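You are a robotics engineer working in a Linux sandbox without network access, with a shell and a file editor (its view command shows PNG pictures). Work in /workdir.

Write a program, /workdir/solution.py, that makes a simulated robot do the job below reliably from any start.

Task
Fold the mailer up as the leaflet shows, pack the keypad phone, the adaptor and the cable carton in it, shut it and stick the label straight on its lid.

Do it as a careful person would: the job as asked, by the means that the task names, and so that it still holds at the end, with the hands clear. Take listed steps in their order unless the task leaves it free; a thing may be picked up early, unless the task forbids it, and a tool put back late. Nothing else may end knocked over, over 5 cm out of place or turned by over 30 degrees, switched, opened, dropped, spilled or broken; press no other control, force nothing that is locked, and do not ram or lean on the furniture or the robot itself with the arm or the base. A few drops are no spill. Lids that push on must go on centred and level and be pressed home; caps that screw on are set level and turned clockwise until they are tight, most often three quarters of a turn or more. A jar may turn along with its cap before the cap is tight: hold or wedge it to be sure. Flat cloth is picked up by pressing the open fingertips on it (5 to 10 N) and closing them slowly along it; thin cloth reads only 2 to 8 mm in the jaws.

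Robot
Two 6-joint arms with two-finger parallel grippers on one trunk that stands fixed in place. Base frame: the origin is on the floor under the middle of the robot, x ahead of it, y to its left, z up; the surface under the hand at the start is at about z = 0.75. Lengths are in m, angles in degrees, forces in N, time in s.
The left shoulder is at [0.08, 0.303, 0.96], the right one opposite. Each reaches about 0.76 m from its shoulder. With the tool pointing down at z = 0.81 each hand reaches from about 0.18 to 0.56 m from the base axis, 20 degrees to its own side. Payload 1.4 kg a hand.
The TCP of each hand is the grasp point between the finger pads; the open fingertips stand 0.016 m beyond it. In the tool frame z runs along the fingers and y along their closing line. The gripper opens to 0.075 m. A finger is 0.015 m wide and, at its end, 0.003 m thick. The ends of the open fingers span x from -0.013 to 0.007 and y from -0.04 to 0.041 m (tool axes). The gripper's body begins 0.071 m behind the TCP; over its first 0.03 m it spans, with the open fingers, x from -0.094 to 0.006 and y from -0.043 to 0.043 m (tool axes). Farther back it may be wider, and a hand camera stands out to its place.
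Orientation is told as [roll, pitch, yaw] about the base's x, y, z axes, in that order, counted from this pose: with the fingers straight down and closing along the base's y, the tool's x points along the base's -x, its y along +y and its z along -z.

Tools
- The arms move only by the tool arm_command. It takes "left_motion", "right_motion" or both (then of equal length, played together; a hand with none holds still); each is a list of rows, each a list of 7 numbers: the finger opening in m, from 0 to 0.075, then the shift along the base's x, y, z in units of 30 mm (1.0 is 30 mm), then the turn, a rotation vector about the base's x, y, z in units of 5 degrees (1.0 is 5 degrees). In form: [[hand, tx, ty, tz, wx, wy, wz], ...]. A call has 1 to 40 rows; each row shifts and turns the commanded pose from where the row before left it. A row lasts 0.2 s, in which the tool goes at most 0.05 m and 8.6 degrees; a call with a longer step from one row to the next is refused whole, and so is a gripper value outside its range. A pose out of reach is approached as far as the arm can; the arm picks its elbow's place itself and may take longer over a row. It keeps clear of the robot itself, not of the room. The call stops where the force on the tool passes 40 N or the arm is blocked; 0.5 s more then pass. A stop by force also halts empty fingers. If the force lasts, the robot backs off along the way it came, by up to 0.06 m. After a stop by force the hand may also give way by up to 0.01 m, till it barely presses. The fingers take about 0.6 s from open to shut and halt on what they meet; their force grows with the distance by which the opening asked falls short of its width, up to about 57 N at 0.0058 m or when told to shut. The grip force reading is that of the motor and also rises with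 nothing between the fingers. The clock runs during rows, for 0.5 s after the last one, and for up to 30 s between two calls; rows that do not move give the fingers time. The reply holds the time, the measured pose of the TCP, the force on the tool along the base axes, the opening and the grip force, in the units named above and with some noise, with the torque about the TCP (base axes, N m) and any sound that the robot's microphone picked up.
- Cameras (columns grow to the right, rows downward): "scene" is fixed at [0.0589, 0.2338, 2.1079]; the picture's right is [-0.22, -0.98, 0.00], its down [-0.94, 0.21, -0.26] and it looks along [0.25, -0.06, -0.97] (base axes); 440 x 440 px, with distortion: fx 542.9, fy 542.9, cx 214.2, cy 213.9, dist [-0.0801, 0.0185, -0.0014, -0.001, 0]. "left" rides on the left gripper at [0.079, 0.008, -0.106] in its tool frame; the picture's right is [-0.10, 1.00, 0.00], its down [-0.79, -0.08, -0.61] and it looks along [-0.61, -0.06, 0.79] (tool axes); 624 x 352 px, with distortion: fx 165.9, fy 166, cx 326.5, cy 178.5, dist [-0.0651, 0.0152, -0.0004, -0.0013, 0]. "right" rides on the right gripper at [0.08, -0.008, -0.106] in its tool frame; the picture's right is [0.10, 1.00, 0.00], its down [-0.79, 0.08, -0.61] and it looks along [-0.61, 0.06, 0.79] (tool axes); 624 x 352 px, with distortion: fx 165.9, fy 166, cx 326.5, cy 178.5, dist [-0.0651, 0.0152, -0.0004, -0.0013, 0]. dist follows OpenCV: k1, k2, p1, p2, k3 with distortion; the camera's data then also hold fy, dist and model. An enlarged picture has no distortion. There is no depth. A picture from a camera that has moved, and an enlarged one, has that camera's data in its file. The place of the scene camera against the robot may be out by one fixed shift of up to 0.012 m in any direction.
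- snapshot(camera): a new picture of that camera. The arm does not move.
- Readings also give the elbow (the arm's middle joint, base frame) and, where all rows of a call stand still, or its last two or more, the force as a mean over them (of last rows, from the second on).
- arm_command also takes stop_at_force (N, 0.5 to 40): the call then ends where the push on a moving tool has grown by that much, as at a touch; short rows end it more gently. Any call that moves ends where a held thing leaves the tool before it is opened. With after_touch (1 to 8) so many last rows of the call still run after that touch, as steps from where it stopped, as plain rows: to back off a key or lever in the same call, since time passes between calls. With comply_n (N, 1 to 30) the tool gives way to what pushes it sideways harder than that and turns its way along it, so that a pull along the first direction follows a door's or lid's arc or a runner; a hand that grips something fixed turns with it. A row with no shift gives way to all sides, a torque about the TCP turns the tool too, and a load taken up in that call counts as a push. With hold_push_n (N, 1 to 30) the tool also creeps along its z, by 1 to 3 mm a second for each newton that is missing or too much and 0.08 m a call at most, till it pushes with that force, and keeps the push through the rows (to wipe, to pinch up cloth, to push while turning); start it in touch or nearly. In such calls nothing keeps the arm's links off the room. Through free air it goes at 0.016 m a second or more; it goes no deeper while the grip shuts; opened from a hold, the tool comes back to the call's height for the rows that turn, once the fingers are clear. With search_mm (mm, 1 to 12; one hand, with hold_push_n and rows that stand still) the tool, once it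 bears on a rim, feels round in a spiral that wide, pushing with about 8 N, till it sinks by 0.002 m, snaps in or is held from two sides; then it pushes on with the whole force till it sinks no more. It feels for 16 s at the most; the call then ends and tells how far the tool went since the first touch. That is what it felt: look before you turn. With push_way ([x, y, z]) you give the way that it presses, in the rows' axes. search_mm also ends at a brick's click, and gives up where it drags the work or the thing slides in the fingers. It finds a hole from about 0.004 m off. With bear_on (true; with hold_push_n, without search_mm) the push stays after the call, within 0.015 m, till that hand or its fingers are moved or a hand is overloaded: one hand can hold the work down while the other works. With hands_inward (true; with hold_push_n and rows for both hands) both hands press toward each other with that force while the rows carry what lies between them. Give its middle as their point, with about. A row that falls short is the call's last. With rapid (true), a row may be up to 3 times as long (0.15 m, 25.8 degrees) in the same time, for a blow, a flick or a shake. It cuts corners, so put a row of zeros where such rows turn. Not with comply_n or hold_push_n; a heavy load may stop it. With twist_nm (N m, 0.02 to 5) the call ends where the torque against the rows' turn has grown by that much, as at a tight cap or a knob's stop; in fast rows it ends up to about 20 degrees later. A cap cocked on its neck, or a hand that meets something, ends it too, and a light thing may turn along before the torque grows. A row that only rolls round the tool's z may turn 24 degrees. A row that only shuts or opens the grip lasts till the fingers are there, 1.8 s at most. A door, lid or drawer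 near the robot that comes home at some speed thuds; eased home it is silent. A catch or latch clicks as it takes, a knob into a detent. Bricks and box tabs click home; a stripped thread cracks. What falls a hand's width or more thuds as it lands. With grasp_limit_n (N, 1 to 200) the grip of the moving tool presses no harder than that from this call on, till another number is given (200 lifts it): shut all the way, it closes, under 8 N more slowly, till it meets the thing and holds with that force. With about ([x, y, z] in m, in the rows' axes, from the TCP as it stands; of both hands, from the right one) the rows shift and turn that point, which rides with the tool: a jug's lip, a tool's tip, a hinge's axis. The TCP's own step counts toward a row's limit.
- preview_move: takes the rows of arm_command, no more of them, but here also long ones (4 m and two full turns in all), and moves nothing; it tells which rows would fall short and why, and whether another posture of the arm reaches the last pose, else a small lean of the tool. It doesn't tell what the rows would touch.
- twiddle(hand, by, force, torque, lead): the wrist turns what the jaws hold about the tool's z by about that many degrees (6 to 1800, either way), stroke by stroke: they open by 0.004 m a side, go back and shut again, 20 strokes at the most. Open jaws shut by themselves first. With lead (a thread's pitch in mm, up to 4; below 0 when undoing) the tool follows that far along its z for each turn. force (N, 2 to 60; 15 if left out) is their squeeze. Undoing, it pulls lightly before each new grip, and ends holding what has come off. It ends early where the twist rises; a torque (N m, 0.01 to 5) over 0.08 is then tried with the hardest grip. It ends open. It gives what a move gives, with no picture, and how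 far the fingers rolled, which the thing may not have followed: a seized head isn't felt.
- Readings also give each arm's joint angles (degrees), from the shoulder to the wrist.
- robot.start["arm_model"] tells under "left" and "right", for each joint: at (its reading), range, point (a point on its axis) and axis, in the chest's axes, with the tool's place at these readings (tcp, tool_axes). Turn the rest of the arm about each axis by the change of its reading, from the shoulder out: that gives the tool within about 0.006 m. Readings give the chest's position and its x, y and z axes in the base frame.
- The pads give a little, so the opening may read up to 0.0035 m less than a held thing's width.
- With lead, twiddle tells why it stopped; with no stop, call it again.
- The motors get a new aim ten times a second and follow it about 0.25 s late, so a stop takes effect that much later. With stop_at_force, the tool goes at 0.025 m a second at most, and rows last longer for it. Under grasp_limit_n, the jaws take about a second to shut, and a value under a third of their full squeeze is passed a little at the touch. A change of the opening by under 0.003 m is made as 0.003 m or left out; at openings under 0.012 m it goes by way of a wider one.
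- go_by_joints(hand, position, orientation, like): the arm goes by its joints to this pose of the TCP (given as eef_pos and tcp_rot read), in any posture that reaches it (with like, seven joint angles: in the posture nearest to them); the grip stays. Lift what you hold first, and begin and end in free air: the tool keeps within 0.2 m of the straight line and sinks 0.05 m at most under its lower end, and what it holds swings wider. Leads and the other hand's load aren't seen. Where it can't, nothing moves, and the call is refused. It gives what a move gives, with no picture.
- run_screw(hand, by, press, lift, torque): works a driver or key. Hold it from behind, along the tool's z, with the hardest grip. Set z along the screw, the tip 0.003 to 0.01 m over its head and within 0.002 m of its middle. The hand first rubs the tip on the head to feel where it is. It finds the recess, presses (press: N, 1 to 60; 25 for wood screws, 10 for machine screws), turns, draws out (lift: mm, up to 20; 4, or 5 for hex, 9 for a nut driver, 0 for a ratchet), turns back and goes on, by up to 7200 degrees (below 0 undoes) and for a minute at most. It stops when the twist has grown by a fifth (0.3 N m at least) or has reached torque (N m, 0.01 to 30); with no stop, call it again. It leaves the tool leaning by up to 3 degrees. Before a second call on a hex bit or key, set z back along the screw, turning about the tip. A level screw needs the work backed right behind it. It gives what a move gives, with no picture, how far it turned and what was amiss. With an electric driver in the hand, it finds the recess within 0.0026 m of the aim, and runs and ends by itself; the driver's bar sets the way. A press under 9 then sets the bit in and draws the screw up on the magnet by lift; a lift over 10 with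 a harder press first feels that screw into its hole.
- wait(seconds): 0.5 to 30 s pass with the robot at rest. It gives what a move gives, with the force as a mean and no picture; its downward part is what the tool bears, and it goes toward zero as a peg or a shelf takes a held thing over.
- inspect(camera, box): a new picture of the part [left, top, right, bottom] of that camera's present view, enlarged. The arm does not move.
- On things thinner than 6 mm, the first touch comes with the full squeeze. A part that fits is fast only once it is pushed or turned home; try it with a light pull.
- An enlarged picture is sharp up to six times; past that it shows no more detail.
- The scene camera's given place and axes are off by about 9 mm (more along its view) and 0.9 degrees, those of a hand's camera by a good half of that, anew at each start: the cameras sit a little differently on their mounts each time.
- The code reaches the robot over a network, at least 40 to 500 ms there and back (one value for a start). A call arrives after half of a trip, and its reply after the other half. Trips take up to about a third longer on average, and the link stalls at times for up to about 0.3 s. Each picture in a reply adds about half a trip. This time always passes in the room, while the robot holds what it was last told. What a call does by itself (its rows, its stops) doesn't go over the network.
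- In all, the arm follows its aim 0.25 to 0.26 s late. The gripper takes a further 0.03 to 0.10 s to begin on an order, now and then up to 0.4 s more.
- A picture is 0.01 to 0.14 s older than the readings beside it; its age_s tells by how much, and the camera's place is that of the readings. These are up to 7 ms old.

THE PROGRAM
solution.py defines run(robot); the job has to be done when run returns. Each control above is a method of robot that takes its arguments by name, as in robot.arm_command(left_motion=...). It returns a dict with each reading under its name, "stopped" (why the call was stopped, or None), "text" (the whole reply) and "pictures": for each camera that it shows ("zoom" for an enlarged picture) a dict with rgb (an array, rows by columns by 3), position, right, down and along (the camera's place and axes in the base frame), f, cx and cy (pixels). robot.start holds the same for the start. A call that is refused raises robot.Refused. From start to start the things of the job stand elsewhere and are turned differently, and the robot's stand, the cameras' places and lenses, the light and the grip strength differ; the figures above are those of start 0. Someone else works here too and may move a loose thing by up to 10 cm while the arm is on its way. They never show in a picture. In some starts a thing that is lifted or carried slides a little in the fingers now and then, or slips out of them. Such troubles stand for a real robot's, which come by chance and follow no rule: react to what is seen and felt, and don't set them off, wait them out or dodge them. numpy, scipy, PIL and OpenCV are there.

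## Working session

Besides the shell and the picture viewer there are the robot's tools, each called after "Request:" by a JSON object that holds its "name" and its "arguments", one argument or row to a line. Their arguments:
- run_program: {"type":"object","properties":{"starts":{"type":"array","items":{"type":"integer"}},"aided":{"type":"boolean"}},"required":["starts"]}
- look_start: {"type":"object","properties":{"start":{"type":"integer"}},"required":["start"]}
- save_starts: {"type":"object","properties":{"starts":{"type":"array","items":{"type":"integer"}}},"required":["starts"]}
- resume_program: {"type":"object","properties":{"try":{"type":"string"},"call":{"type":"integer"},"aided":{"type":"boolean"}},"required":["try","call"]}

Start 0 reads:
clock: 0.0
left_eef_pos: [0.292, 0.3368, 0.9645]
left_tcp_rot: [0.4, 0.0, -0.5]
left_contact_force: [0.3, -0.3, -0.2]
left_torque: [-0.05, -0.02, -0.01]
left_width: 0.075
left_grasp_force: 0.1
left_joint angles: [-7.3, 1.5, 0.0, 106.7, 71.9, 90.4, -7.8]
left_elbow: [0.087, 0.3031, 1.2239]
right_eef_pos: [0.2717, -0.0161, 0.9663]
right_tcp_rot: [0.7, 0.2, 0.3]
right_contact_force: [0.2, -0.2, -0.4]
right_torque: [0.0, -0.03, -0.02]
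right_width: 0.075
right_grasp_force: 0.1
right_joint angles: [47.8, 24.2, 0.0, 78.3, 77.1, 89.4, 47.5]
right_elbow: [0.1461, -0.2051, 1.201]
chest position: [-0.0001, -0.0001, 0.9599]
chest axes: [[1.0, 0.0, 0.0], [0.0, 1.0, 0.0], [0.0, 0.0, 1.0]]
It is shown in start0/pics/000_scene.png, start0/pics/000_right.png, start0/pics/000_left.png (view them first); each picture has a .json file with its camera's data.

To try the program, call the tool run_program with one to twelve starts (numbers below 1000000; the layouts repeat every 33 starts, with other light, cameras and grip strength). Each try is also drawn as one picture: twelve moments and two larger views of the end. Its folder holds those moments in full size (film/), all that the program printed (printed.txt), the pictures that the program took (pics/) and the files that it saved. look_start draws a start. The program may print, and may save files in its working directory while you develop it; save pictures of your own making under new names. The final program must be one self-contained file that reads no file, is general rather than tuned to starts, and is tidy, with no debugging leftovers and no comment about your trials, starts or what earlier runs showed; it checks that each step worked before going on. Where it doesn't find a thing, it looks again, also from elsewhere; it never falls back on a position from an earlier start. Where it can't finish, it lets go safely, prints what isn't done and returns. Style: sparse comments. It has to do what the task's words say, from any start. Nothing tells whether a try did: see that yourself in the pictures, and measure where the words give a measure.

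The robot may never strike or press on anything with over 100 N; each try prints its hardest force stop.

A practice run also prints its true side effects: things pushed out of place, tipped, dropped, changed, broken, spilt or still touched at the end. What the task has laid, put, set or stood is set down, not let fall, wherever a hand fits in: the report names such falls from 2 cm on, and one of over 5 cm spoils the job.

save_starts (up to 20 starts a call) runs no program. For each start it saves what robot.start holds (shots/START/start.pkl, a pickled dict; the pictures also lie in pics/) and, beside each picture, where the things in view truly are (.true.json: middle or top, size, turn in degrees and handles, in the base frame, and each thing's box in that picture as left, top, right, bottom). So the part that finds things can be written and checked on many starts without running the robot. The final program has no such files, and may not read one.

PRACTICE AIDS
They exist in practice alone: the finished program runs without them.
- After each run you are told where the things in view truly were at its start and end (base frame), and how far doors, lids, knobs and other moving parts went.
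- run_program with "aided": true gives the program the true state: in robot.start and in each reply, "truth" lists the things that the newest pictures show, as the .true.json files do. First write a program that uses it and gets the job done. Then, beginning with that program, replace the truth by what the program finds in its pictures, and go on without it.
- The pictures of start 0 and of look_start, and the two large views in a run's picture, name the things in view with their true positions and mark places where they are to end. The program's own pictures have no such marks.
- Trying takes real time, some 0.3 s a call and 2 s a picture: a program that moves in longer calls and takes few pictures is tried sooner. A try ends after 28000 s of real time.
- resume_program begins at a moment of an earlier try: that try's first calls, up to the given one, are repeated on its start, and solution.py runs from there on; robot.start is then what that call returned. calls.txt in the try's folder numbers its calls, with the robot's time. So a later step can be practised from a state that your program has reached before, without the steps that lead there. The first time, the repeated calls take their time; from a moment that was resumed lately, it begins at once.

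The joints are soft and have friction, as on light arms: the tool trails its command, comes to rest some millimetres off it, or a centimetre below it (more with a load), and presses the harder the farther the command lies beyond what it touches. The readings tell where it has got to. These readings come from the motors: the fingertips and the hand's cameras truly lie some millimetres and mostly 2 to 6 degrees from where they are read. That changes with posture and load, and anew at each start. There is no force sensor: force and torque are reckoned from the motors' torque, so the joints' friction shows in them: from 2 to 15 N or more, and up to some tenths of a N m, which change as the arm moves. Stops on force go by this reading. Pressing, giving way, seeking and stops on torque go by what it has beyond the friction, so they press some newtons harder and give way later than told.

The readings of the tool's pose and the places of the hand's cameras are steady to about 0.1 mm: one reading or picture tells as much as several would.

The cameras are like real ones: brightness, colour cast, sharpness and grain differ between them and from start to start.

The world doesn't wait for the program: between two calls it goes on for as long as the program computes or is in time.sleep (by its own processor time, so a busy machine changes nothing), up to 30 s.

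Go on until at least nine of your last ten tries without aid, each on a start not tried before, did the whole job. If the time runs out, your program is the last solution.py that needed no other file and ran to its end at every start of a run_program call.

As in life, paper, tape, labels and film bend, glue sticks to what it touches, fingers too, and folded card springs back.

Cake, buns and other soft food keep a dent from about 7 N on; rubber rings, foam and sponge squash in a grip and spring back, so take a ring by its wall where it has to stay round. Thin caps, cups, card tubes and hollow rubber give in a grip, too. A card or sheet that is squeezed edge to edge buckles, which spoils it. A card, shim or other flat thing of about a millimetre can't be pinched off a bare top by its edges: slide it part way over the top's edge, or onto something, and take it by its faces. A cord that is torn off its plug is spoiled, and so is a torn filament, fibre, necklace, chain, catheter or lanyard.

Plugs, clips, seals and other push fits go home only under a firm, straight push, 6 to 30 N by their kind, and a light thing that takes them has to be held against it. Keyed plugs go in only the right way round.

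```bash
cd /workdir; ls -laR . | head -50; for f in start0/pics/*.json; do echo $f; cat $f; echo; done; nproc; free -g
```

```text
.:
total 16
drwxr-xr-x  4 agent agent 4096 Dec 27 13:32 .
drwxr-xr-x 22 root  root  4096 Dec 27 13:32 ..
drwxr-xr-x  2 agent agent 4096 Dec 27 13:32 pics
drwxr-xr-x  3 agent agent 4096 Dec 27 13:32 start0

./pics:
total 8
drwxr-xr-x 2 agent agent 4096 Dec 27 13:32 .
drwxr-xr-x 4 agent agent 4096 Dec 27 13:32 ..

./start0:
total 12
drwxr-xr-x 3 agent agent 4096 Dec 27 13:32 .
drwxr-xr-x 4 agent agent 4096 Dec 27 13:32 ..
drwxr-xr-x 2 agent agent 4096 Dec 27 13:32 pics

./start0/pics:
total 920
drwxr-xr-x 2 agent agent   4096 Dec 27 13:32 .
drwxr-xr-x 3 agent agent   4096 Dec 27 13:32 ..
-rw-r--r-- 1 agent agent    278 Jan  1  1970 000_left.json
-rw-r--r-- 1 agent agent 297194 Jan  1  1970 000_left.png
-rw-r--r-- 1 agent agent    277 Jan  1  1970 000_right.json
-rw-r--r-- 1 agent agent 318670 Jan  1  1970 000_right.png
-rw-r--r-- 1 agent agent    278 Jan  1  1970 000_scene.json
-rw-r--r-- 1 agent agent 302817 Jan  1  1970 000_scene.png
start0/pics/000_left.json
{"position": [0.2127, 0.3448, 1.0712], "right": [0.1061, 0.9943, 0.0072], "down": [0.7866, -0.0884, 0.6111], "along": [0.6083, -0.0592, -0.7915], "f": 165.9, "cx": 326.5, "cy": 178.5, "fy": 166.0, "dist": [-0.0651, 0.0152, -0.0004, -0.0013, 0], "model": "radial", "age_s": 0.11}
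start0/pics/000_right.json
{"position": [0.1918, -0.026, 1.0734], "right": [-0.1033, 0.9946, 0.0129], "down": [0.7886, 0.074, 0.6105], "along": [0.6063, 0.0732, -0.7919], "f": 165.9, "cx": 326.5, "cy": 178.5, "fy": 166.0, "dist": [-0.0651, 0.0152, -0.0004, -0.0013, 0], "model": "radial", "age_s": 0.096}
start0/pics/000_scene.json
{"position": [0.0589, 0.2338, 2.1079], "right": [-0.2218, -0.9751, 0.0], "down": [-0.9425, 0.2144, -0.2563], "along": [0.2499, -0.0569, -0.9666], "f": 542.9, "cx": 214.2, "cy": 213.9, "fy": 542.9, "dist": [-0.0801, 0.0185, -0.0014, -0.001, 0], "model": "radial", "age_s": 0.078}
2
               total        used        free      shared  buff/cache   available
Mem:               3           0           3           0           0           3
Swap:              0           0           0
```

View /workdir/start0/pics/000_scene.png

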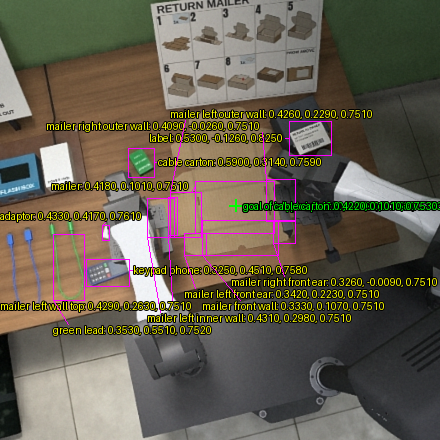

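View /workdir/start0/pics/000_right.png

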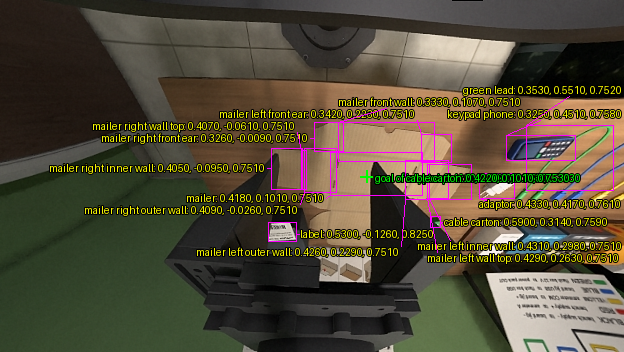

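View /workdir/start0/pics/000_left.png

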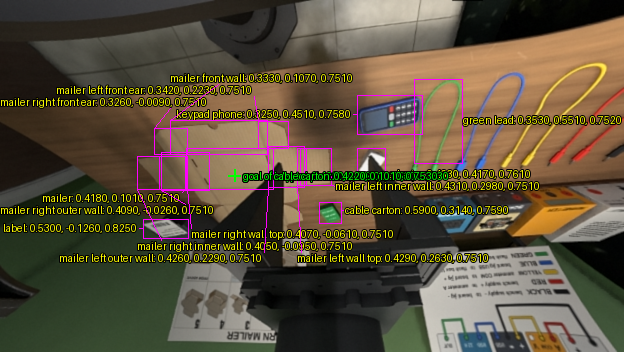

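Request:
{"name": "save_starts", "arguments": {
  "starts": [0,1,2,3,4,5,6,7,8,9,10,11,12,13,14,15,16,17,18,19]
}}

```text
shots/0: start.pkl, pics/000_scene.true.json, pics/000_right.true.json, pics/000_left.true.json
shots/1: start.pkl, pics/000_scene.true.json, pics/000_right.true.json, pics/000_left.true.json
shots/2: start.pkl, pics/000_scene.true.json, pics/000_right.true.json, pics/000_left.true.json
shots/3: start.pkl, pics/000_scene.true.json, pics/000_right.true.json, pics/000_left.true.json
shots/4: start.pkl, pics/000_scene.true.json, pics/000_right.true.json, pics/000_left.true.json
shots/5: start.pkl, pics/000_scene.true.json, pics/000_right.true.json, pics/000_left.true.json
shots/6: start.pkl, pics/000_scene.true.json, pics/000_right.true.json, pics/000_left.true.json
shots/7: start.pkl, pics/000_scene.true.json, pics/000_right.true.json, pics/000_left.true.json
shots/8: start.pkl, pics/000_scene.true.json, pics/000_right.true.json, pics/000_left.true.json
shots/9: start.pkl, pics/000_scene.true.json, pics/000_right.true.json, pics/000_left.true.json
shots/10: start.pkl, pics/000_scene.true.json, pics/000_right.true.json, pics/000_left.true.json
shots/11: start.pkl, pics/000_scene.true.json, pics/000_right.true.json, pics/000_left.true.json
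shots/12: start.pkl, pics/000_scene.true.json, pics/000_right.true.json, pics/000_left.true.json
shots/13: start.pkl, pics/000_scene.true.json, pics/000_right.true.json, pics/000_left.true.json
shots/14: start.pkl, pics/000_scene.true.json, pics/000_right.true.json, pics/000_left.true.json
shots/15: start.pkl, pics/000_scene.true.json, pics/000_right.true.json, pics/000_left.true.json
shots/16: start.pkl, pics/000_scene.true.json, pics/000_right.true.json, pics/000_left.true.json
shots/17: start.pkl, pics/000_scene.true.json, pics/000_right.true.json, pics/000_left.true.json
shots/18: start.pkl, pics/000_scene.true.json, pics/000_right.true.json, pics/000_left.true.json
shots/19: start.pkl, pics/000_scene.true.json, pics/000_right.true.json, pics/000_left.true.json
```

```bash
cd /workdir; ls -R shots/0; cat shots/0/pics/000_scene.true.json; echo; python3 -c "
import pickle
s=pickle.load(open('shots/0/start.pkl','rb'))
for k,v in s.items():
    if k=='pictures':
        for c,p in v.items():
            print(c,{a:(b if a!='rgb' else b.shape) for a,b in p.items()})
    else: print(k,':',v)
"; python3 -V; pip list 2>/dev/null
```

```text
shots/0:
pics
start.pkl

shots/0/pics:
000_left.json
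000_left.png
000_left.true.json
000_right.json
000_right.png
000_right.true.json
000_scene.json
000_scene.png
000_scene.true.json
{"time_s": 0.0, "things": [{"name": "mailer", "centre": [0.418, 0.101, 0.751], "size": [0.191, 0.108, 0.003], "yaw": -94.0, "tilt": 0, "foot_top_z": [0.75, 0.753], "box": [195, 181, 274, 233]}, {"name": "keypad phone", "centre": [0.325, 0.451, 0.758], "size": [0.047, 0.108, 0.017], "yaw": -173.0, "tilt": 0, "foot_top_z": [0.75, 0.767], "box": [86, 259, 129, 286]}, {"name": "mailer inside", "top": [0.422, 0.101, 0.753], "size": [0.147, 0.081], "yaw": -94.0}, {"name": "adaptor", "centre": [0.433, 0.417, 0.761], "size": [0.038, 0.072, 0.023], "yaw": -119.0, "tilt": 0, "foot_top_z": [0.75, 0.773], "box": [102, 225, 109, 240]}, {"name": "cable carton", "centre": [0.59, 0.314, 0.759], "size": [0.042, 0.064, 0.018], "yaw": 108.0, "tilt": 0, "foot_top_z": [0.75, 0.768], "box": [128, 148, 154, 177]}, {"name": "label", "centre": [0.53, -0.126, 0.825], "size": [0.09, 0.064, 0.0], "yaw": -81.0, "tilt": 0, "foot_top_z": [0.825, 0.826], "box": [289, 121, 331, 155]}, {"name": "mailer right front ear", "centre": [0.326, -0.009, 0.751], "handles": [[0.329, -0.027, 0.751]], "moves": "turns", "axis": [-1.0, 0.07, 0.0], "pivot": [0.326, 0.015, 0.751], "now": -0.0, "shut_open": [90.0, 0.0], "box": [273, 220, 295, 243]}, {"name": "mailer left front ear", "centre": [0.342, 0.223, 0.751], "handles": [[0.347, 0.241, 0.751]], "moves": "turns", "axis": [1.0, -0.07, 0.0], "pivot": [0.338, 0.199, 0.751], "now": -0.0, "shut_open": [90.0, 0.0], "box": [184, 233, 206, 255]}, {"name": "mailer right outer wall", "centre": [0.409, -0.026, 0.751], "moves": "turns", "axis": [-1.0, 0.07, 0.0], "pivot": [0.411, 0.006, 0.751], "now": -0.0, "shut_open": [90.0, 0.0], "box": [266, 179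, 295, 221]}, {"name": "mailer front wall", "centre": [0.333, 0.107, 0.751], "moves": "turns", "axis": [0.07, 1.0, 0.0], "pivot": [0.364, 0.105, 0.751], "now": 0.0, "shut_open": [90.0, 0.0], "box": [202, 220, 278, 255]}, {"name": "mailer right wall top", "centre": [0.407, -0.061, 0.751], "moves": "turns", "axis": [-1.0, 0.07, 0.0], "pivot": [0.407, -0.057, 0.751], "now": 0.0, "shut_open": [90.0, 0.0]}, {"name": "mailer left inner wall", "centre": [0.431, 0.298, 0.751], "handles": [[0.432, 0.321, 0.751]], "moves": "turns", "axis": [1.0, -0.07, 0.0], "pivot": [0.429, 0.267, 0.751], "now": 0.0, "shut_open": [90.0, 0.0], "box": [147, 198, 174, 237]}, {"name": "mailer right inner wall", "centre": [0.405, -0.095, 0.751], "handles": [[0.403, -0.118, 0.751]], "moves": "turns", "axis": [-1.0, 0.07, 0.0], "pivot": [0.407, -0.064, 0.751], "now": 0.0, "shut_open": [90.0, 0.0]}, {"name": "mailer left wall top", "centre": [0.429, 0.263, 0.751], "moves": "turns", "axis": [1.0, -0.07, 0.0], "pivot": [0.428, 0.26, 0.751], "now": 0.0, "shut_open": [90.0, 0.0], "box": [168, 197, 177, 235]}, {"name": "mailer left outer wall", "centre": [0.426, 0.229, 0.751], "moves": "turns", "axis": [1.0, -0.07, 0.0], "pivot": [0.424, 0.197, 0.751], "now": -0.0, "shut_open": [90.0, 0.0], "box": [170, 192, 201, 237]}, {"name": "green lead", "centre": [0.353, 0.551, 0.752], "corners": [[0.441, 0.575, 0.756], [0.284, 0.572, 0.752], [0.284, 0.536, 0.752], [0.441, 0.527, 0.756]], "top_z": 0.756, "box": [53, 234, 84, 300]}]}
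stopped : None
text : clock: 0.0
left_eef_pos: [0.292, 0.3368, 0.9645]
left_tcp_rot: [0.4, 0.0, -0.5]
left_contact_force: [0.3, -0.3, -0.2]
left_torque: [-0.05, -0.02, -0.01]
left_width: 0.075
left_grasp_force: 0.1
left_joint angles: [-7.3, 1.5, 0.0, 106.7, 71.9, 90.4, -7.8]
left_elbow: [0.087, 0.3031, 1.2239]
right_eef_pos: [0.2717, -0.0161, 0.9663]
right_tcp_rot: [0.7, 0.2, 0.3]
right_contact_force: [0.2, -0.2, -0.4]
right_torque: [0.0, -0.03, -0.02]
right_width: 0.075
right_grasp_force: 0.1
right_joint angles: [47.8, 24.2, 0.0, 78.3, 77.1, 89.4, 47.5]
right_elbow: [0.1461, -0.2051, 1.201]
chest position: [-0.0001, -0.0001, 0.9599]
chest axes: [[1.0, 0.0, 0.0], [0.0, 1.0, 0.0], [0.0, 0.0, 1.0]]
clock : 0.0
left_eef_pos : [0.292, 0.3368, 0.9645]
left_tcp_rot : [0.4, 0.0, -0.5]
left_contact_force : [0.3, -0.3, -0.2]
left_torque : [-0.05, -0.02, -0.01]
left_width : 0.075
left_grasp_force : 0.1
left_joint angles : [-7.3, 1.5, 0.0, 106.7, 71.9, 90.4, -7.8]
left_elbow : [0.087, 0.3031, 1.2239]
right_eef_pos : [0.2717, -0.0161, 0.9663]
right_tcp_rot : [0.7, 0.2, 0.3]
right_contact_force : [0.2, -0.2, -0.4]
right_torque : [0.0, -0.03, -0.02]
right_width : 0.075
right_grasp_force : 0.1
right_joint angles : [47.8, 24.2, 0.0, 78.3, 77.1, 89.4, 47.5]
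right_elbow : [0.1461, -0.2051, 1.201]
chest position : [-0.0001, -0.0001, 0.9599]
chest axes : [[1.0, 0.0, 0.0], [0.0, 1.0, 0.0], [0.0, 0.0, 1.0]]
scene {'position': array([0.0589, 0.2338, 2.1079]), 'right': array([-0.2218, -0.9751,  0.    ]), 'down': array([-0.9425,  0.2144, -0.2563]), 'along': array([ 0.2499, -0.0569, -0.9666]), 'f': 542.9, 'cx': 214.2, 'cy': 213.9, 'fy': 542.9, 'dist': array([-0.0801,  0.0185, -0.0014, -0.001 ,  0.    ]), 'model': 'radial', 'age_s': 0.078, 'rgb': (440, 440, 3)}
right {'position': array([ 0.1918, -0.026 ,  1.0734]), 'right': array([-0.1033,  0.9946,  0.0129]), 'down': array([0.7886, 0.074 , 0.6105]), 'along': array([ 0.6063,  0.0732, -0.7919]), 'f': 165.9, 'cx': 326.5, 'cy': 178.5, 'fy': 166.0, 'dist': array([-0.0651,  0.0152, -0.0004, -0.0013,  0.    ]), 'model': 'radial', 'age_s': 0.096, 'rgb': (352, 624, 3)}
left {'position': array([0.2127, 0.3448, 1.0712]), 'right': array([0.1061, 0.9943, 0.0072]), 'down': array([ 0.7866, -0.0884,  0.6111]), 'along': array([ 0.6083, -0.0592, -0.7915]), 'f': 165.9, 'cx': 326.5, 'cy': 178.5, 'fy': 166.0, 'dist': array([-0.0651,  0.0152, -0.0004, -0.0013,  0.    ]), 'model': 'radial', 'age_s': 0.11, 'rgb': (352, 624, 3)}
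arm_model : {'left': {'at': [-7.27, 1.49, 0.0, 106.66, 71.85, 90.39, -7.81], 'range': [[-148.0, 173.0], [-88.0, 118.0], [0.0, 0.0], [2.0, 175.0], [-88.0, 88.0], [2.0, 178.0], [-118.0, 118.0]], 'point': [[0.06, 0.3, -0.0409], [0.0798, 0.3025, 0.0], [0.0798, 0.3025, 0.0], [0.0866, 0.3034, 0.2639], [0.3361, 0.3352, 0.2446], [0.3753, 0.3402, 0.1706], [0.3361, 0.3354, 0.1353]], 'axis': [[0.0, 0.0, -1.0], [-0.1265, 0.992, 0.0], [0.0, 0.0, 0.0], [-0.1265, 0.992, 0.0], [-0.1265, 0.992, 0.0], [0.992, 0.1265, 0.0001], [0.0008, -0.0068, 1.0]], 'slides': [False, False, False, False, False, False, False], 'tcp': [0.292, 0.3368, 0.0044], 'tool_axes': [[-1.0, 0.0095, 0.0008], [0.0095, 0.9999, 0.0068], [-0.0008, 0.0068, -1.0]]}, 'right': {'at': [47.77, 24.23, 0.0, 78.25, 77.14, 89.41, 47.49], 'range': [[-148.0, 173.0], [-88.0, 118.0], [0.0, 0.0], [2.0, 175.0], [-88.0, 88.0], [2.0, 178.0], [-118.0, 118.0]], 'point': [[0.06, -0.3, -0.0409], [0.0734, -0.2852, 0.0], [0.0734, -0.2852, 0.0], [0.1463, -0.2049, 0.2407], [0.3157, -0.0182, 0.2463], [0.3426, 0.0114, 0.1726], [0.316, -0.0174, 0.1371]], 'axis': [[0.0, 0.0, 1.0], [-0.7405, 0.6721, 0.0], [0.0, 0.0, 0.0], [-0.7405, 0.6721, 0.0], [-0.7405, 0.6721, 0.0], [-0.6721, -0.7405, -0.0066], [-0.0032, 0.0118, -0.9999]], 'slides': [False, False, False, False, False, False, False], 'tcp': [0.2716, -0.0161, 0.0062], 'tool_axes': [[-1.0, -0.005, 0.0031], [-0.005, 0.9999, 0.0118], [-0.0032, 0.0118, -0.9999]]}}
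Python 3.13.15
```

Request:
{"name": "save_starts", "arguments": {
  "starts": [20,21,22,23,24,25,26,27,28,29,30,31,32]
}}

```text
shots/20: start.pkl, pics/000_scene.true.json, pics/000_right.true.json, pics/000_left.true.json
shots/21: start.pkl, pics/000_scene.true.json, pics/000_right.true.json, pics/000_left.true.json
shots/22: start.pkl, pics/000_scene.true.json, pics/000_right.true.json, pics/000_left.true.json
shots/23: start.pkl, pics/000_scene.true.json, pics/000_right.true.json, pics/000_left.true.json
shots/24: start.pkl, pics/000_scene.true.json, pics/000_right.true.json, pics/000_left.true.json
shots/25: start.pkl, pics/000_scene.true.json, pics/000_right.true.json, pics/000_left.true.json
shots/26: start.pkl, pics/000_scene.true.json, pics/000_right.true.json, pics/000_left.true.json
shots/27: start.pkl, pics/000_scene.true.json, pics/000_right.true.json, pics/000_left.true.json
shots/28: start.pkl, pics/000_scene.true.json, pics/000_right.true.json, pics/000_left.true.json
shots/29: start.pkl, pics/000_scene.true.json, pics/000_right.true.json, pics/000_left.true.json
shots/30: start.pkl, pics/000_scene.true.json, pics/000_right.true.json, pics/000_left.true.json
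shots/31: start.pkl, pics/000_scene.true.json, pics/000_right.true.json, pics/000_left.true.json
shots/32: start.pkl, pics/000_scene.true.json, pics/000_right.true.json, pics/000_left.true.json
```

```bash
cd /workdir; mkdir -p tools view; cat > tools/montage.py <<'E'
import pickle,sys,numpy as np,cv2
ims=[]
for i in range(33):
    s=pickle.load(open(f'shots/{i}/start.pkl','rb'))
    im=s['pictures']['scene']['rgb'][:,:,::-1].copy()
    cv2.putText(im,str(i),(5,25),0,0.8,(0,255,255),2)
    ims.append(im)
for k in range(3):
    a=ims[k*12:(k+1)*12]
    while len(a)<12: a.append(np.zeros_like(ims[0]))
    cv2.imwrite(f'view/m{k}.png',np.vstack([np.hstack(a[r*4:r*4+4]) for r in range(3)]))
E
python3 tools/montage.py; python3 - <<'E'
import json
for i in range(33):
    d={}
    for c in ['scene','left','right']:
        for t in json.load(open(f'/workdir/shots/{i}/pics/000_{c}.true.json'))['things']:
            d[t['name']]=t
    print(i,' | '.join(f"{n[:5]} {d[n]['centre']} {d[n]['size']} {d[n]['yaw']}" for n in ['mailer','keypad phone','adaptor','cable carton','label'] if n in d), [n for n in d if not n.startswith('mailer') and n not in ['keypad phone','adaptor','cable carton','label']])
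E
python3 -c "import cv2,scipy,numpy;print(cv2.__version__,scipy.__version__,numpy.__version__)"
```

```text
0 maile [0.418, 0.101, 0.751] [0.191, 0.108, 0.003] -94.0 | keypa [0.325, 0.451, 0.758] [0.047, 0.108, 0.017] -173.0 | adapt [0.433, 0.417, 0.761] [0.038, 0.072, 0.023] -119.0 | cable [0.59, 0.314, 0.759] [0.042, 0.064, 0.018] 108.0 | label [0.53, -0.126, 0.825] [0.09, 0.064, 0.0] -81.0 ['green lead']
1 maile [0.401, -0.03, 0.751] [0.191, 0.108, 0.003] -91.0 | keypa [0.352, 0.323, 0.758] [0.047, 0.108, 0.017] 20.0 | adapt [0.521, 0.245, 0.761] [0.038, 0.072, 0.023] 39.0 | cable [0.472, 0.347, 0.759] [0.042, 0.064, 0.018] -30.0 | label [0.472, -0.26, 0.825] [0.09, 0.064, 0.0] -97.0 ['green lead']
2 maile [0.483, -0.068, 0.751] [0.191, 0.108, 0.003] 148.0 | keypa [0.381, 0.135, 0.758] [0.047, 0.108, 0.017] 111.0 | adapt [0.494, 0.232, 0.761] [0.038, 0.072, 0.023] 131.0 | cable [0.721, 0.096, 0.759] [0.042, 0.064, 0.018] -59.0 | label [0.469, -0.414, 0.825] [0.09, 0.064, 0.0] -79.0 ['blue lead']
3 maile [0.424, -0.012, 0.751] [0.191, 0.108, 0.003] -90.0 | keypa [0.419, 0.319, 0.758] [0.047, 0.108, 0.017] 101.0 | adapt [0.715, 0.196, 0.761] [0.038, 0.072, 0.023] -148.0 | cable [0.555, 0.261, 0.759] [0.042, 0.064, 0.018] -12.0 | label [0.509, -0.29, 0.825] [0.09, 0.064, 0.0] -117.0 ['blue lead', 'green lead', 'label feeder', 'blue plug', 'green plug', 'yellow plug']
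4 maile [0.406, -0.109, 0.751] [0.191, 0.108, 0.003] 16.0 | keypa [0.24, 0.252, 0.758] [0.047, 0.108, 0.017] 155.0 | adapt [0.479, 0.223, 0.761] [0.038, 0.072, 0.023] 14.0 | cable [0.356, 0.3, 0.759] [0.042, 0.064, 0.018] -62.0 | label [0.437, -0.281, 0.825] [0.09, 0.064, 0.0] -102.0 ['blue lead', 'green lead']
5 maile [0.326, 0.066, 0.751] [0.191, 0.108, 0.003] -107.0 | keypa [0.229, 0.319, 0.758] [0.047, 0.108, 0.017] -3.0 | adapt [0.342, 0.374, 0.761] [0.038, 0.072, 0.023] 0.0 | cable [0.524, 0.248, 0.759] [0.042, 0.064, 0.018] -1.0 | label [0.403, -0.262, 0.825] [0.09, 0.064, 0.0] -94.0 []
6 maile [0.38, 0.025, 0.751] [0.191, 0.108, 0.003] -74.0 | keypa [0.426, 0.333, 0.758] [0.047, 0.108, 0.017] 113.0 | adapt [0.656, 0.244, 0.761] [0.038, 0.072, 0.023] -109.0 | cable [0.539, 0.268, 0.759] [0.042, 0.064, 0.018] -123.0 | label [0.52, -0.287, 0.825] [0.09, 0.064, 0.0] -97.0 []
7 maile [0.422, 0.122, 0.751] [0.191, 0.108, 0.003] -86.0 | keypa [0.379, 0.41, 0.758] [0.047, 0.108, 0.017] -145.0 | adapt [0.545, 0.344, 0.761] [0.038, 0.072, 0.023] 160.0 | cable [0.557, 0.441, 0.759] [0.042, 0.064, 0.018] 120.0 | label [0.393, -0.222, 0.825] [0.09, 0.064, 0.0] -85.0 []
8 maile [0.446, 0.042, 0.751] [0.191, 0.108, 0.003] -111.0 | keypa [0.412, 0.26, 0.758] [0.047, 0.108, 0.017] -65.0 | adapt [0.633, 0.246, 0.761] [0.038, 0.072, 0.023] 156.0 | cable [0.726, 0.126, 0.759] [0.042, 0.064, 0.018] -166.0 | label [0.545, -0.3, 0.825] [0.09, 0.064, 0.0] -116.0 []
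9 maile [0.355, 0.006, 0.751] [0.191, 0.108, 0.003] -107.0 | keypa [0.426, 0.337, 0.758] [0.047, 0.108, 0.017] -146.0 | adapt [0.557, 0.267, 0.761] [0.038, 0.072, 0.023] -132.0 | cable [0.535, 0.173, 0.759] [0.042, 0.064, 0.018] 105.0 | label [0.388, -0.309, 0.825] [0.09, 0.064, 0.0] -83.0 []
10 maile [0.433, -0.086, 0.751] [0.191, 0.108, 0.003] -119.0 | keypa [0.331, 0.172, 0.758] [0.047, 0.108, 0.017] -11.0 | adapt [0.514, 0.205, 0.761] [0.038, 0.072, 0.023] 3.0 | cable [0.417, 0.198, 0.759] [0.042, 0.064, 0.018] -5.0 | label [0.393, -0.408, 0.825] [0.09, 0.064, 0.0] -98.0 ['label feeder', 'green lead']
11 maile [0.465, 0.104, 0.751] [0.191, 0.108, 0.003] -177.0 | keypa [0.408, 0.281, 0.758] [0.047, 0.108, 0.017] -75.0 | adapt [0.623, 0.292, 0.761] [0.038, 0.072, 0.023] 116.0 | cable [0.514, 0.367, 0.759] [0.042, 0.064, 0.018] 28.0 | label [0.39, -0.315, 0.825] [0.09, 0.064, 0.0] -90.0 []
12 maile [0.413, -0.057, 0.751] [0.191, 0.108, 0.003] -66.0 | keypa [0.39, 0.271, 0.758] [0.047, 0.108, 0.017] 77.0 | adapt [0.556, 0.208, 0.761] [0.038, 0.072, 0.023] 147.0 | cable [0.632, 0.23, 0.759] [0.042, 0.064, 0.018] -3.0 | label [0.416, -0.358, 0.825] [0.09, 0.064, 0.0] -98.0 ['blue lead', 'green lead']
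13 maile [0.361, 0.028, 0.751] [0.191, 0.108, 0.003] -86.0 | keypa [0.355, 0.357, 0.758] [0.047, 0.108, 0.017] 131.0 | adapt [0.561, 0.262, 0.761] [0.038, 0.072, 0.023] 79.0 | cable [0.627, 0.171, 0.759] [0.042, 0.064, 0.018] -80.0 | label [0.492, -0.286, 0.825] [0.09, 0.064, 0.0] -69.0 ['green lead', 'green plug']
14 maile [0.368, 0.135, 0.751] [0.191, 0.108, 0.003] -85.0 | keypa [0.323, 0.42, 0.758] [0.047, 0.108, 0.017] 140.0 | adapt [0.55, 0.33, 0.761] [0.038, 0.072, 0.023] -119.0 | cable [0.453, 0.349, 0.759] [0.042, 0.064, 0.018] -92.0 | label [0.484, -0.156, 0.825] [0.09, 0.064, 0.0] -83.0 ['green lead']
15 maile [0.405, 0.136, 0.751] [0.191, 0.108, 0.003] -115.0 | keypa [0.384, 0.422, 0.758] [0.047, 0.108, 0.017] -8.0 | adapt [0.667, 0.326, 0.761] [0.038, 0.072, 0.023] 76.0 | cable [0.484, 0.441, 0.759] [0.042, 0.064, 0.018] -55.0 | label [0.543, -0.134, 0.825] [0.09, 0.064, 0.0] -85.0 []
16 maile [0.442, 0.01, 0.751] [0.191, 0.108, 0.003] -86.0 | keypa [0.434, 0.315, 0.758] [0.047, 0.108, 0.017] -68.0 | adapt [0.695, 0.184, 0.761] [0.038, 0.072, 0.023] -19.0 | cable [0.554, 0.24, 0.759] [0.042, 0.064, 0.018] -63.0 | label [0.554, -0.224, 0.825] [0.09, 0.064, 0.0] -102.0 ['green lead', 'blue lead', 'green plug', 'blue plug']
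17 maile [0.538, 0.035, 0.751] [0.191, 0.108, 0.003] 90.0 | keypa [0.413, 0.391, 0.758] [0.047, 0.108, 0.017] 21.0 | adapt [0.431, 0.252, 0.761] [0.038, 0.072, 0.023] 166.0 | cable [0.592, 0.378, 0.759] [0.042, 0.064, 0.018] -127.0 | label [0.621, -0.251, 0.825] [0.09, 0.064, 0.0] -93.0 ['blue lead', 'green lead']
18 maile [0.447, -0.067, 0.751] [0.191, 0.108, 0.003] -118.0 | keypa [0.41, 0.228, 0.758] [0.047, 0.108, 0.017] 28.0 | adapt [0.658, 0.092, 0.761] [0.038, 0.072, 0.023] -123.0 | cable [0.624, 0.189, 0.759] [0.042, 0.064, 0.018] 80.0 | label [0.453, -0.413, 0.825] [0.09, 0.064, 0.0] -80.0 ['blue lead', 'green lead']
19 maile [0.472, -0.176, 0.751] [0.191, 0.108, 0.003] -10.0 | keypa [0.287, 0.127, 0.758] [0.047, 0.108, 0.017] -12.0 | adapt [0.593, 0.194, 0.761] [0.038, 0.072, 0.023] 18.0 | cable [0.402, 0.261, 0.759] [0.042, 0.064, 0.018] 30.0 | label [0.479, -0.389, 0.825] [0.09, 0.064, 0.0] -95.0 ['green lead']
20 maile [0.461, 0.042, 0.751] [0.191, 0.108, 0.003] -98.0 | keypa [0.453, 0.373, 0.758] [0.047, 0.108, 0.017] -63.0 | adapt [0.601, 0.234, 0.761] [0.038, 0.072, 0.023] -79.0 | cable [0.655, 0.341, 0.759] [0.042, 0.064, 0.018] -84.0 | label [0.602, -0.214, 0.825] [0.09, 0.064, 0.0] -70.0 ['green lead', 'blue lead', 'green plug', 'blue plug']
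21 maile [0.406, -0.085, 0.751] [0.191, 0.108, 0.003] -85.0 | keypa [0.426, 0.214, 0.758] [0.047, 0.108, 0.017] -145.0 | adapt [0.548, 0.128, 0.761] [0.038, 0.072, 0.023] 93.0 | cable [0.543, 0.213, 0.759] [0.042, 0.064, 0.018] 162.0 | label [0.473, -0.35, 0.825] [0.09, 0.064, 0.0] -91.0 ['blue lead', 'green lead']
22 maile [0.383, -0.005, 0.751] [0.191, 0.108, 0.003] -96.0 | keypa [0.407, 0.303, 0.758] [0.047, 0.108, 0.017] 165.0 | adapt [0.557, 0.204, 0.761] [0.038, 0.072, 0.023] -84.0 | cable [0.68, 0.129, 0.759] [0.042, 0.064, 0.018] 166.0 | label [0.544, -0.313, 0.825] [0.09, 0.064, 0.0] -106.0 []
23 maile [0.336, -0.052, 0.751] [0.191, 0.108, 0.003] -92.0 | keypa [0.297, 0.299, 0.758] [0.047, 0.108, 0.017] 175.0 | adapt [0.487, 0.351, 0.761] [0.038, 0.072, 0.023] -39.0 | cable [0.589, 0.182, 0.759] [0.042, 0.064, 0.018] 52.0 | label [0.433, -0.259, 0.825] [0.09, 0.064, 0.0] -102.0 []
24 maile [0.38, 0.088, 0.751] [0.191, 0.108, 0.003] -101.0 | keypa [0.56, 0.334, 0.758] [0.047, 0.108, 0.017] 96.0 | adapt [0.666, 0.331, 0.761] [0.038, 0.072, 0.023] 162.0 | cable [0.405, 0.424, 0.759] [0.042, 0.064, 0.018] 166.0 | label [0.447, -0.204, 0.825] [0.09, 0.064, 0.0] -86.0 []
25 maile [0.36, -0.057, 0.751] [0.191, 0.108, 0.003] -86.0 | keypa [0.534, 0.164, 0.758] [0.047, 0.108, 0.017] 2.0 | adapt [0.302, 0.255, 0.761] [0.038, 0.072, 0.023] 130.0 | cable [0.413, 0.299, 0.759] [0.042, 0.064, 0.018] 108.0 | label [0.451, -0.356, 0.825] [0.09, 0.064, 0.0] -90.0 []
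26 maile [0.287, -0.006, 0.751] [0.191, 0.108, 0.003] -87.0 | keypa [0.449, 0.282, 0.758] [0.047, 0.108, 0.017] -29.0 | adapt [0.546, 0.2, 0.761] [0.038, 0.072, 0.023] 151.0 | cable [0.654, 0.294, 0.759] [0.042, 0.064, 0.018] 137.0 | label [0.428, -0.308, 0.825] [0.09, 0.064, 0.0] -72.0 ['green lead', 'blue lead']
27 maile [0.356, -0.066, 0.751] [0.191, 0.108, 0.003] -75.0 | keypa [0.287, 0.312, 0.758] [0.047, 0.108, 0.017] -78.0 | adapt [0.402, 0.307, 0.761] [0.038, 0.072, 0.023] 34.0 | cable [0.453, 0.196, 0.759] [0.042, 0.064, 0.018] -79.0 | label [0.368, -0.361, 0.825] [0.09, 0.064, 0.0] -88.0 []
28 maile [0.466, 0.089, 0.751] [0.191, 0.108, 0.003] -100.0 | keypa [0.377, 0.296, 0.758] [0.047, 0.108, 0.017] 161.0 | adapt [0.508, 0.393, 0.761] [0.038, 0.072, 0.023] -114.0 | cable [0.63, 0.278, 0.759] [0.042, 0.064, 0.018] 123.0 | label [0.536, -0.263, 0.825] [0.09, 0.064, 0.0] -58.0 []
29 maile [0.355, 0.038, 0.751] [0.191, 0.108, 0.003] -76.0 | keypa [0.309, 0.375, 0.758] [0.047, 0.108, 0.017] 64.0 | adapt [0.488, 0.308, 0.761] [0.038, 0.072, 0.023] -2.0 | cable [0.636, 0.315, 0.759] [0.042, 0.064, 0.018] -92.0 | label [0.448, -0.258, 0.825] [0.09, 0.064, 0.0] -67.0 []
30 maile [0.39, 0.009, 0.751] [0.191, 0.108, 0.003] -102.0 | keypa [0.403, 0.298, 0.758] [0.047, 0.108, 0.017] 41.0 | adapt [0.518, 0.315, 0.761] [0.038, 0.072, 0.023] -96.0 | cable [0.575, 0.164, 0.759] [0.042, 0.064, 0.018] -20.0 | label [0.522, -0.275, 0.825] [0.09, 0.064, 0.0] -112.0 ['green lead']
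31 maile [0.327, 0.004, 0.751] [0.191, 0.108, 0.003] -95.0 | keypa [0.343, 0.395, 0.758] [0.047, 0.108, 0.017] -69.0 | adapt [0.455, 0.396, 0.761] [0.038, 0.072, 0.023] 20.0 | cable [0.515, 0.3, 0.759] [0.042, 0.064, 0.018] 102.0 | label [0.41, -0.224, 0.825] [0.09, 0.064, 0.0] -86.0 []
32 maile [0.434, 0.085, 0.751] [0.191, 0.108, 0.003] -79.0 | keypa [0.374, 0.376, 0.758] [0.047, 0.108, 0.017] 110.0 | adapt [0.508, 0.472, 0.761] [0.038, 0.072, 0.023] -110.0 | cable [0.573, 0.357, 0.759] [0.042, 0.064, 0.018] 13.0 | label [0.558, -0.219, 0.825] [0.09, 0.064, 0.0] -51.0 ['green lead', 'blue lead']
4.12.0 1.16.1 2.3.5
```

View /workdir/view/m0.png

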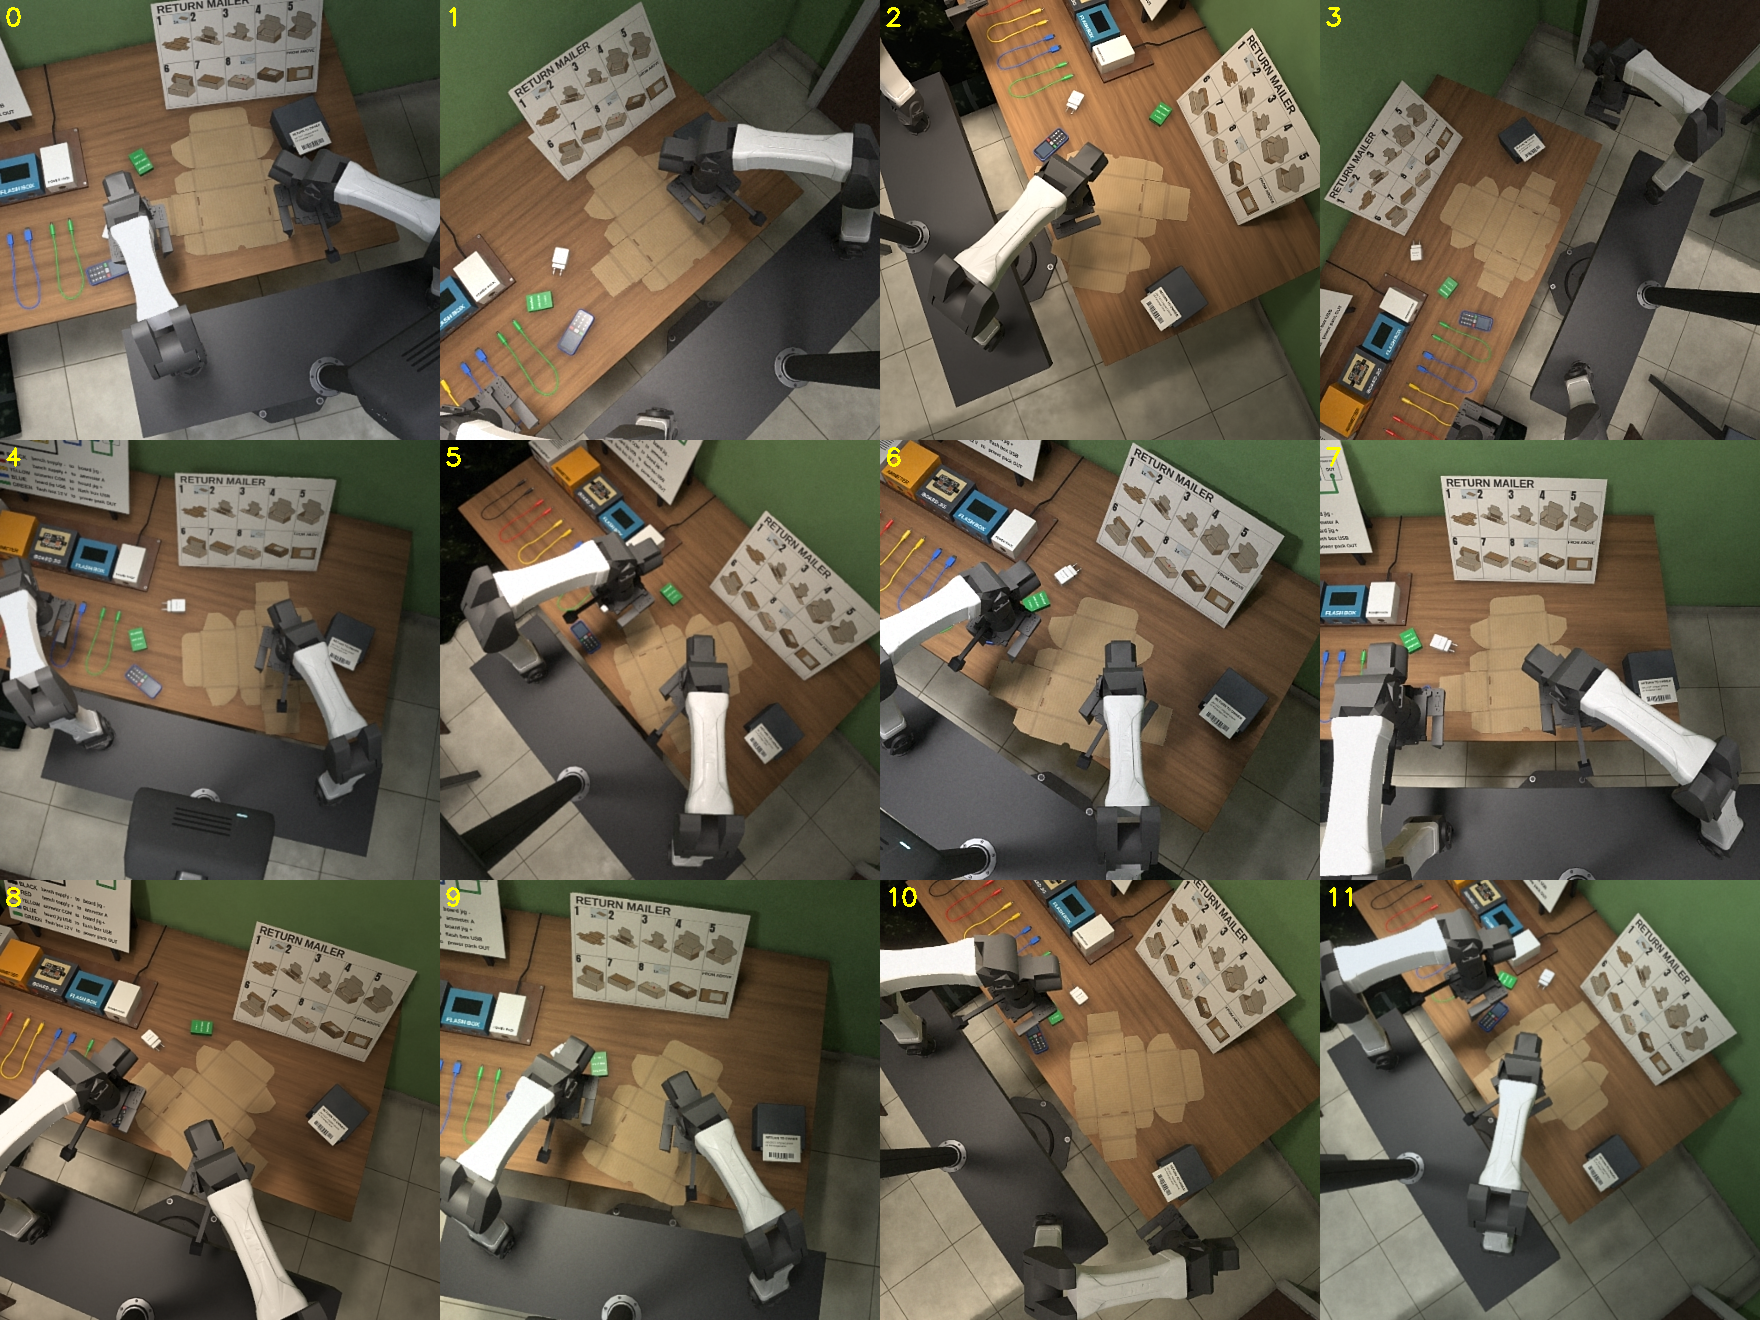

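```bash
cd /workdir; cat > solution.py <<'E'
import numpy as np, cv2, json
def run(robot):
    print(json.dumps(robot.start.get('truth'),default=str)[:6000])
    print([k for k in dir(robot) if not k.startswith('_')])
    r=robot.snapshot(camera='scene')
    print(r['text'])
    print(json.dumps(r.get('truth'),default=str))
    for b in ([0,60,160,250],[110,150,260,310],[170,100,240,170],[60,80,135,155],[30,130,105,205],[0,170,75,245]):
        r=robot.inspect(camera='scene',box=b)
        print(r['text'],{k:(v if k!='rgb' else v.shape) for k,v in r['pictures']['zoom'].items()})
E
```

```text
(no output)
```

Request:
{"name": "run_program", "arguments": {
  "starts": [3],
  "aided": true
}}

```text
start 3: the program ran to its end; ended at 3 s after 7 calls; force stops 0; side effects: none; picture: runs/003_start3/film.png
truly, at the start (base frame, m): mailer middle [0.424, -0.012, 0.751], turned -90.0 degrees; keypad phone middle [0.419, 0.319, 0.758], turned 101.0 degrees; mailer inside top [0.428, -0.012, 0.753], turned -90.0 degrees; adaptor middle [0.715, 0.196, 0.761], turned -148.0 degrees; cable carton middle [0.555, 0.261, 0.759], turned -12.0 degrees; label middle [0.509, -0.29, 0.825], turned -117.0 degrees; blue lead middle [0.403, 0.513, 0.752]; green lead middle [0.403, 0.401, 0.752]; mailer right inner wall middle [0.426, -0.209, 0.751], turned to 0.0 degrees (shut 90.0, open 0.0); label feeder middle [0.554, -0.314, 0.787], turned -117.0 degrees; blue plug middle [0.511, 0.489, 0.755], turned -90.0 degrees; blue plug middle [0.51, 0.537, 0.754], turned -90.0 degrees; green plug middle [0.512, 0.425, 0.756], turned -90.0 degrees; yellow plug middle [0.514, 0.599, 0.755], turned -90.0 degrees; green plug middle [0.512, 0.377, 0.756], turned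 -90.0 degrees; mailer right wall top middle [0.425, -0.174, 0.751], turned to 0.0 degrees (shut 90.0, open 0.0)
truly, at the end (base frame, m): mailer middle [0.424, -0.012, 0.751], turned -90.0 degrees; keypad phone middle [0.419, 0.319, 0.758], turned 101.0 degrees; mailer inside top [0.428, -0.012, 0.753], turned -90.0 degrees; adaptor middle [0.715, 0.196, 0.761], turned -148.0 degrees; cable carton middle [0.555, 0.261, 0.759], turned -12.0 degrees; label middle [0.509, -0.29, 0.825], turned -117.0 degrees; blue lead middle [0.403, 0.513, 0.752]; green lead middle [0.403, 0.401, 0.752]; mailer right inner wall middle [0.426, -0.209, 0.751], turned to 0.0 degrees (shut 90.0, open 0.0); label feeder middle [0.554, -0.314, 0.787], turned -117.0 degrees; blue plug middle [0.511, 0.489, 0.755], turned -90.0 degrees; blue plug middle [0.51, 0.537, 0.754], turned -90.0 degrees; green plug middle [0.512, 0.425, 0.756], turned -90.0 degrees; yellow plug middle [0.514, 0.599, 0.755], turned -90.0 degrees; green plug middle [0.512, 0.377, 0.756], turned -90.0 degrees; mailer right wall top middle [0.425, -0.174, 0.751], turned to 0.0 degrees (shut 90.0, open 0.0)
truly, parts that move: mailer right inner wall turns from 90 (shut) to 0 (open) degrees: 0 at the start, 0 to 0 on the way, 0 at the end; mailer right wall top turns from 90 (shut) to 0 (open) degrees: 0 at the start, 0 to 0 on the way, 0 at the end
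9, 0.042], "yaw": -90.0, "tilt": 90, "foot_top_z": [0.75, 0.759]}, {"name": "green plug", "centre": [0.512, 0.425, 0.756], "size": [0.012, 0.012, 0.046], "yaw": -90.0, "tilt": 90, "foot_top_z": [0.75, 0.762]}, {"name": "yellow plug", "centre": [0.514, 0.599, 0.755], "size": [0.011, 0.011, 0.05], "yaw": -90.0, "tilt": 90, "foot_top_z": [0.748, 0.762]}, {"name": "green plug", "centre": [0.512, 0.377, 0.756], "size": [0.012, 0.012, 0.046], "yaw": -90.0, "tilt": 90, "foot_top_z": [0.75, 0.762]}, {"name": "mailer right wall top", "centre": [0.425, -0.174, 0.751], "moves": "turns", "axis": [-1.0, -0.01, 0.0], "pivot": [0.425, -0.171, 0.751], "now": 0.0, "shut_open": [90.0, 0.0]}]
2.21 times; it has an f, cx and cy of its own {'position': array([0.307 , 0.1063, 1.8573]), 'right': array([-0.9004, -0.4351,  0.    ]), 'down': array([-0.4259,  0.8813, -0.2048]), 'along': array([ 0.0891, -0.1844, -0.9788]), 'f': 697.3, 'cx': 528.5, 'cy': 356.6, 'age_s': 0.049, 'rgb': (440, 440, 3)}
2.71 times; it has an f, cx and cy of its own {'position': array([0.307 , 0.1063, 1.8573]), 'right': array([-0.9004, -0.4351,  0.    ]), 'down': array([-0.4259,  0.8813, -0.2048]), 'along': array([ 0.0891, -0.1844, -0.9788]), 'f': 855.0, 'cx': 300.6, 'cy': 174.7, 'age_s': 0.044, 'rgb': (440, 440, 3)}
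6.18 times; it has an f, cx and cy of its own {'position': array([0.307 , 0.1063, 1.8573]), 'right': array([-0.9004, -0.4351,  0.    ]), 'down': array([-0.4259,  0.8813, -0.2048]), 'along': array([ 0.0891, -0.1844, -0.9788]), 'f': 1949.6, 'cx': 277.1, 'cy': 711.4, 'age_s': 0.045, 'rgb': (440, 440, 3)}
5.56 times; it has an f, cx and cy of its own {'position': array([0.307 , 0.1063, 1.8573]), 'right': array([-0.9004, -0.4351,  0.    ]), 'down': array([-0.4259,  0.8813, -0.2048]), 'along': array([ 0.0891, -0.1844, -0.9788]), 'f': 1754.2, 'cx': 883.4, 'cy': 767.9, 'age_s': 0.02, 'rgb': (440, 440, 3)}
5.53 times; it has an f, cx and cy of its own {'position': array([0.307 , 0.1063, 1.8573]), 'right': array([-0.9004, -0.4351,  0.    ]), 'down': array([-0.4259,  0.8813, -0.2048]), 'along': array([ 0.0891, -0.1844, -0.9788]), 'f': 1744.4, 'cx': 1048.9, 'cy': 483.0, 'age_s': 0.032, 'rgb': (440, 440, 3)}
5.46 times; it has an f, cx and cy of its own {'position': array([0.307 , 0.1063, 1.8573]), 'right': array([-0.9004, -0.4351,  0.    ]), 'down': array([-0.4259,  0.8813, -0.2048]), 'along': array([ 0.0891, -0.1844, -0.9788]), 'f': 1723.1, 'cx': 1211.3, 'cy': 255.0, 'age_s': 0.037, 'rgb': (440, 440, 3)}
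```

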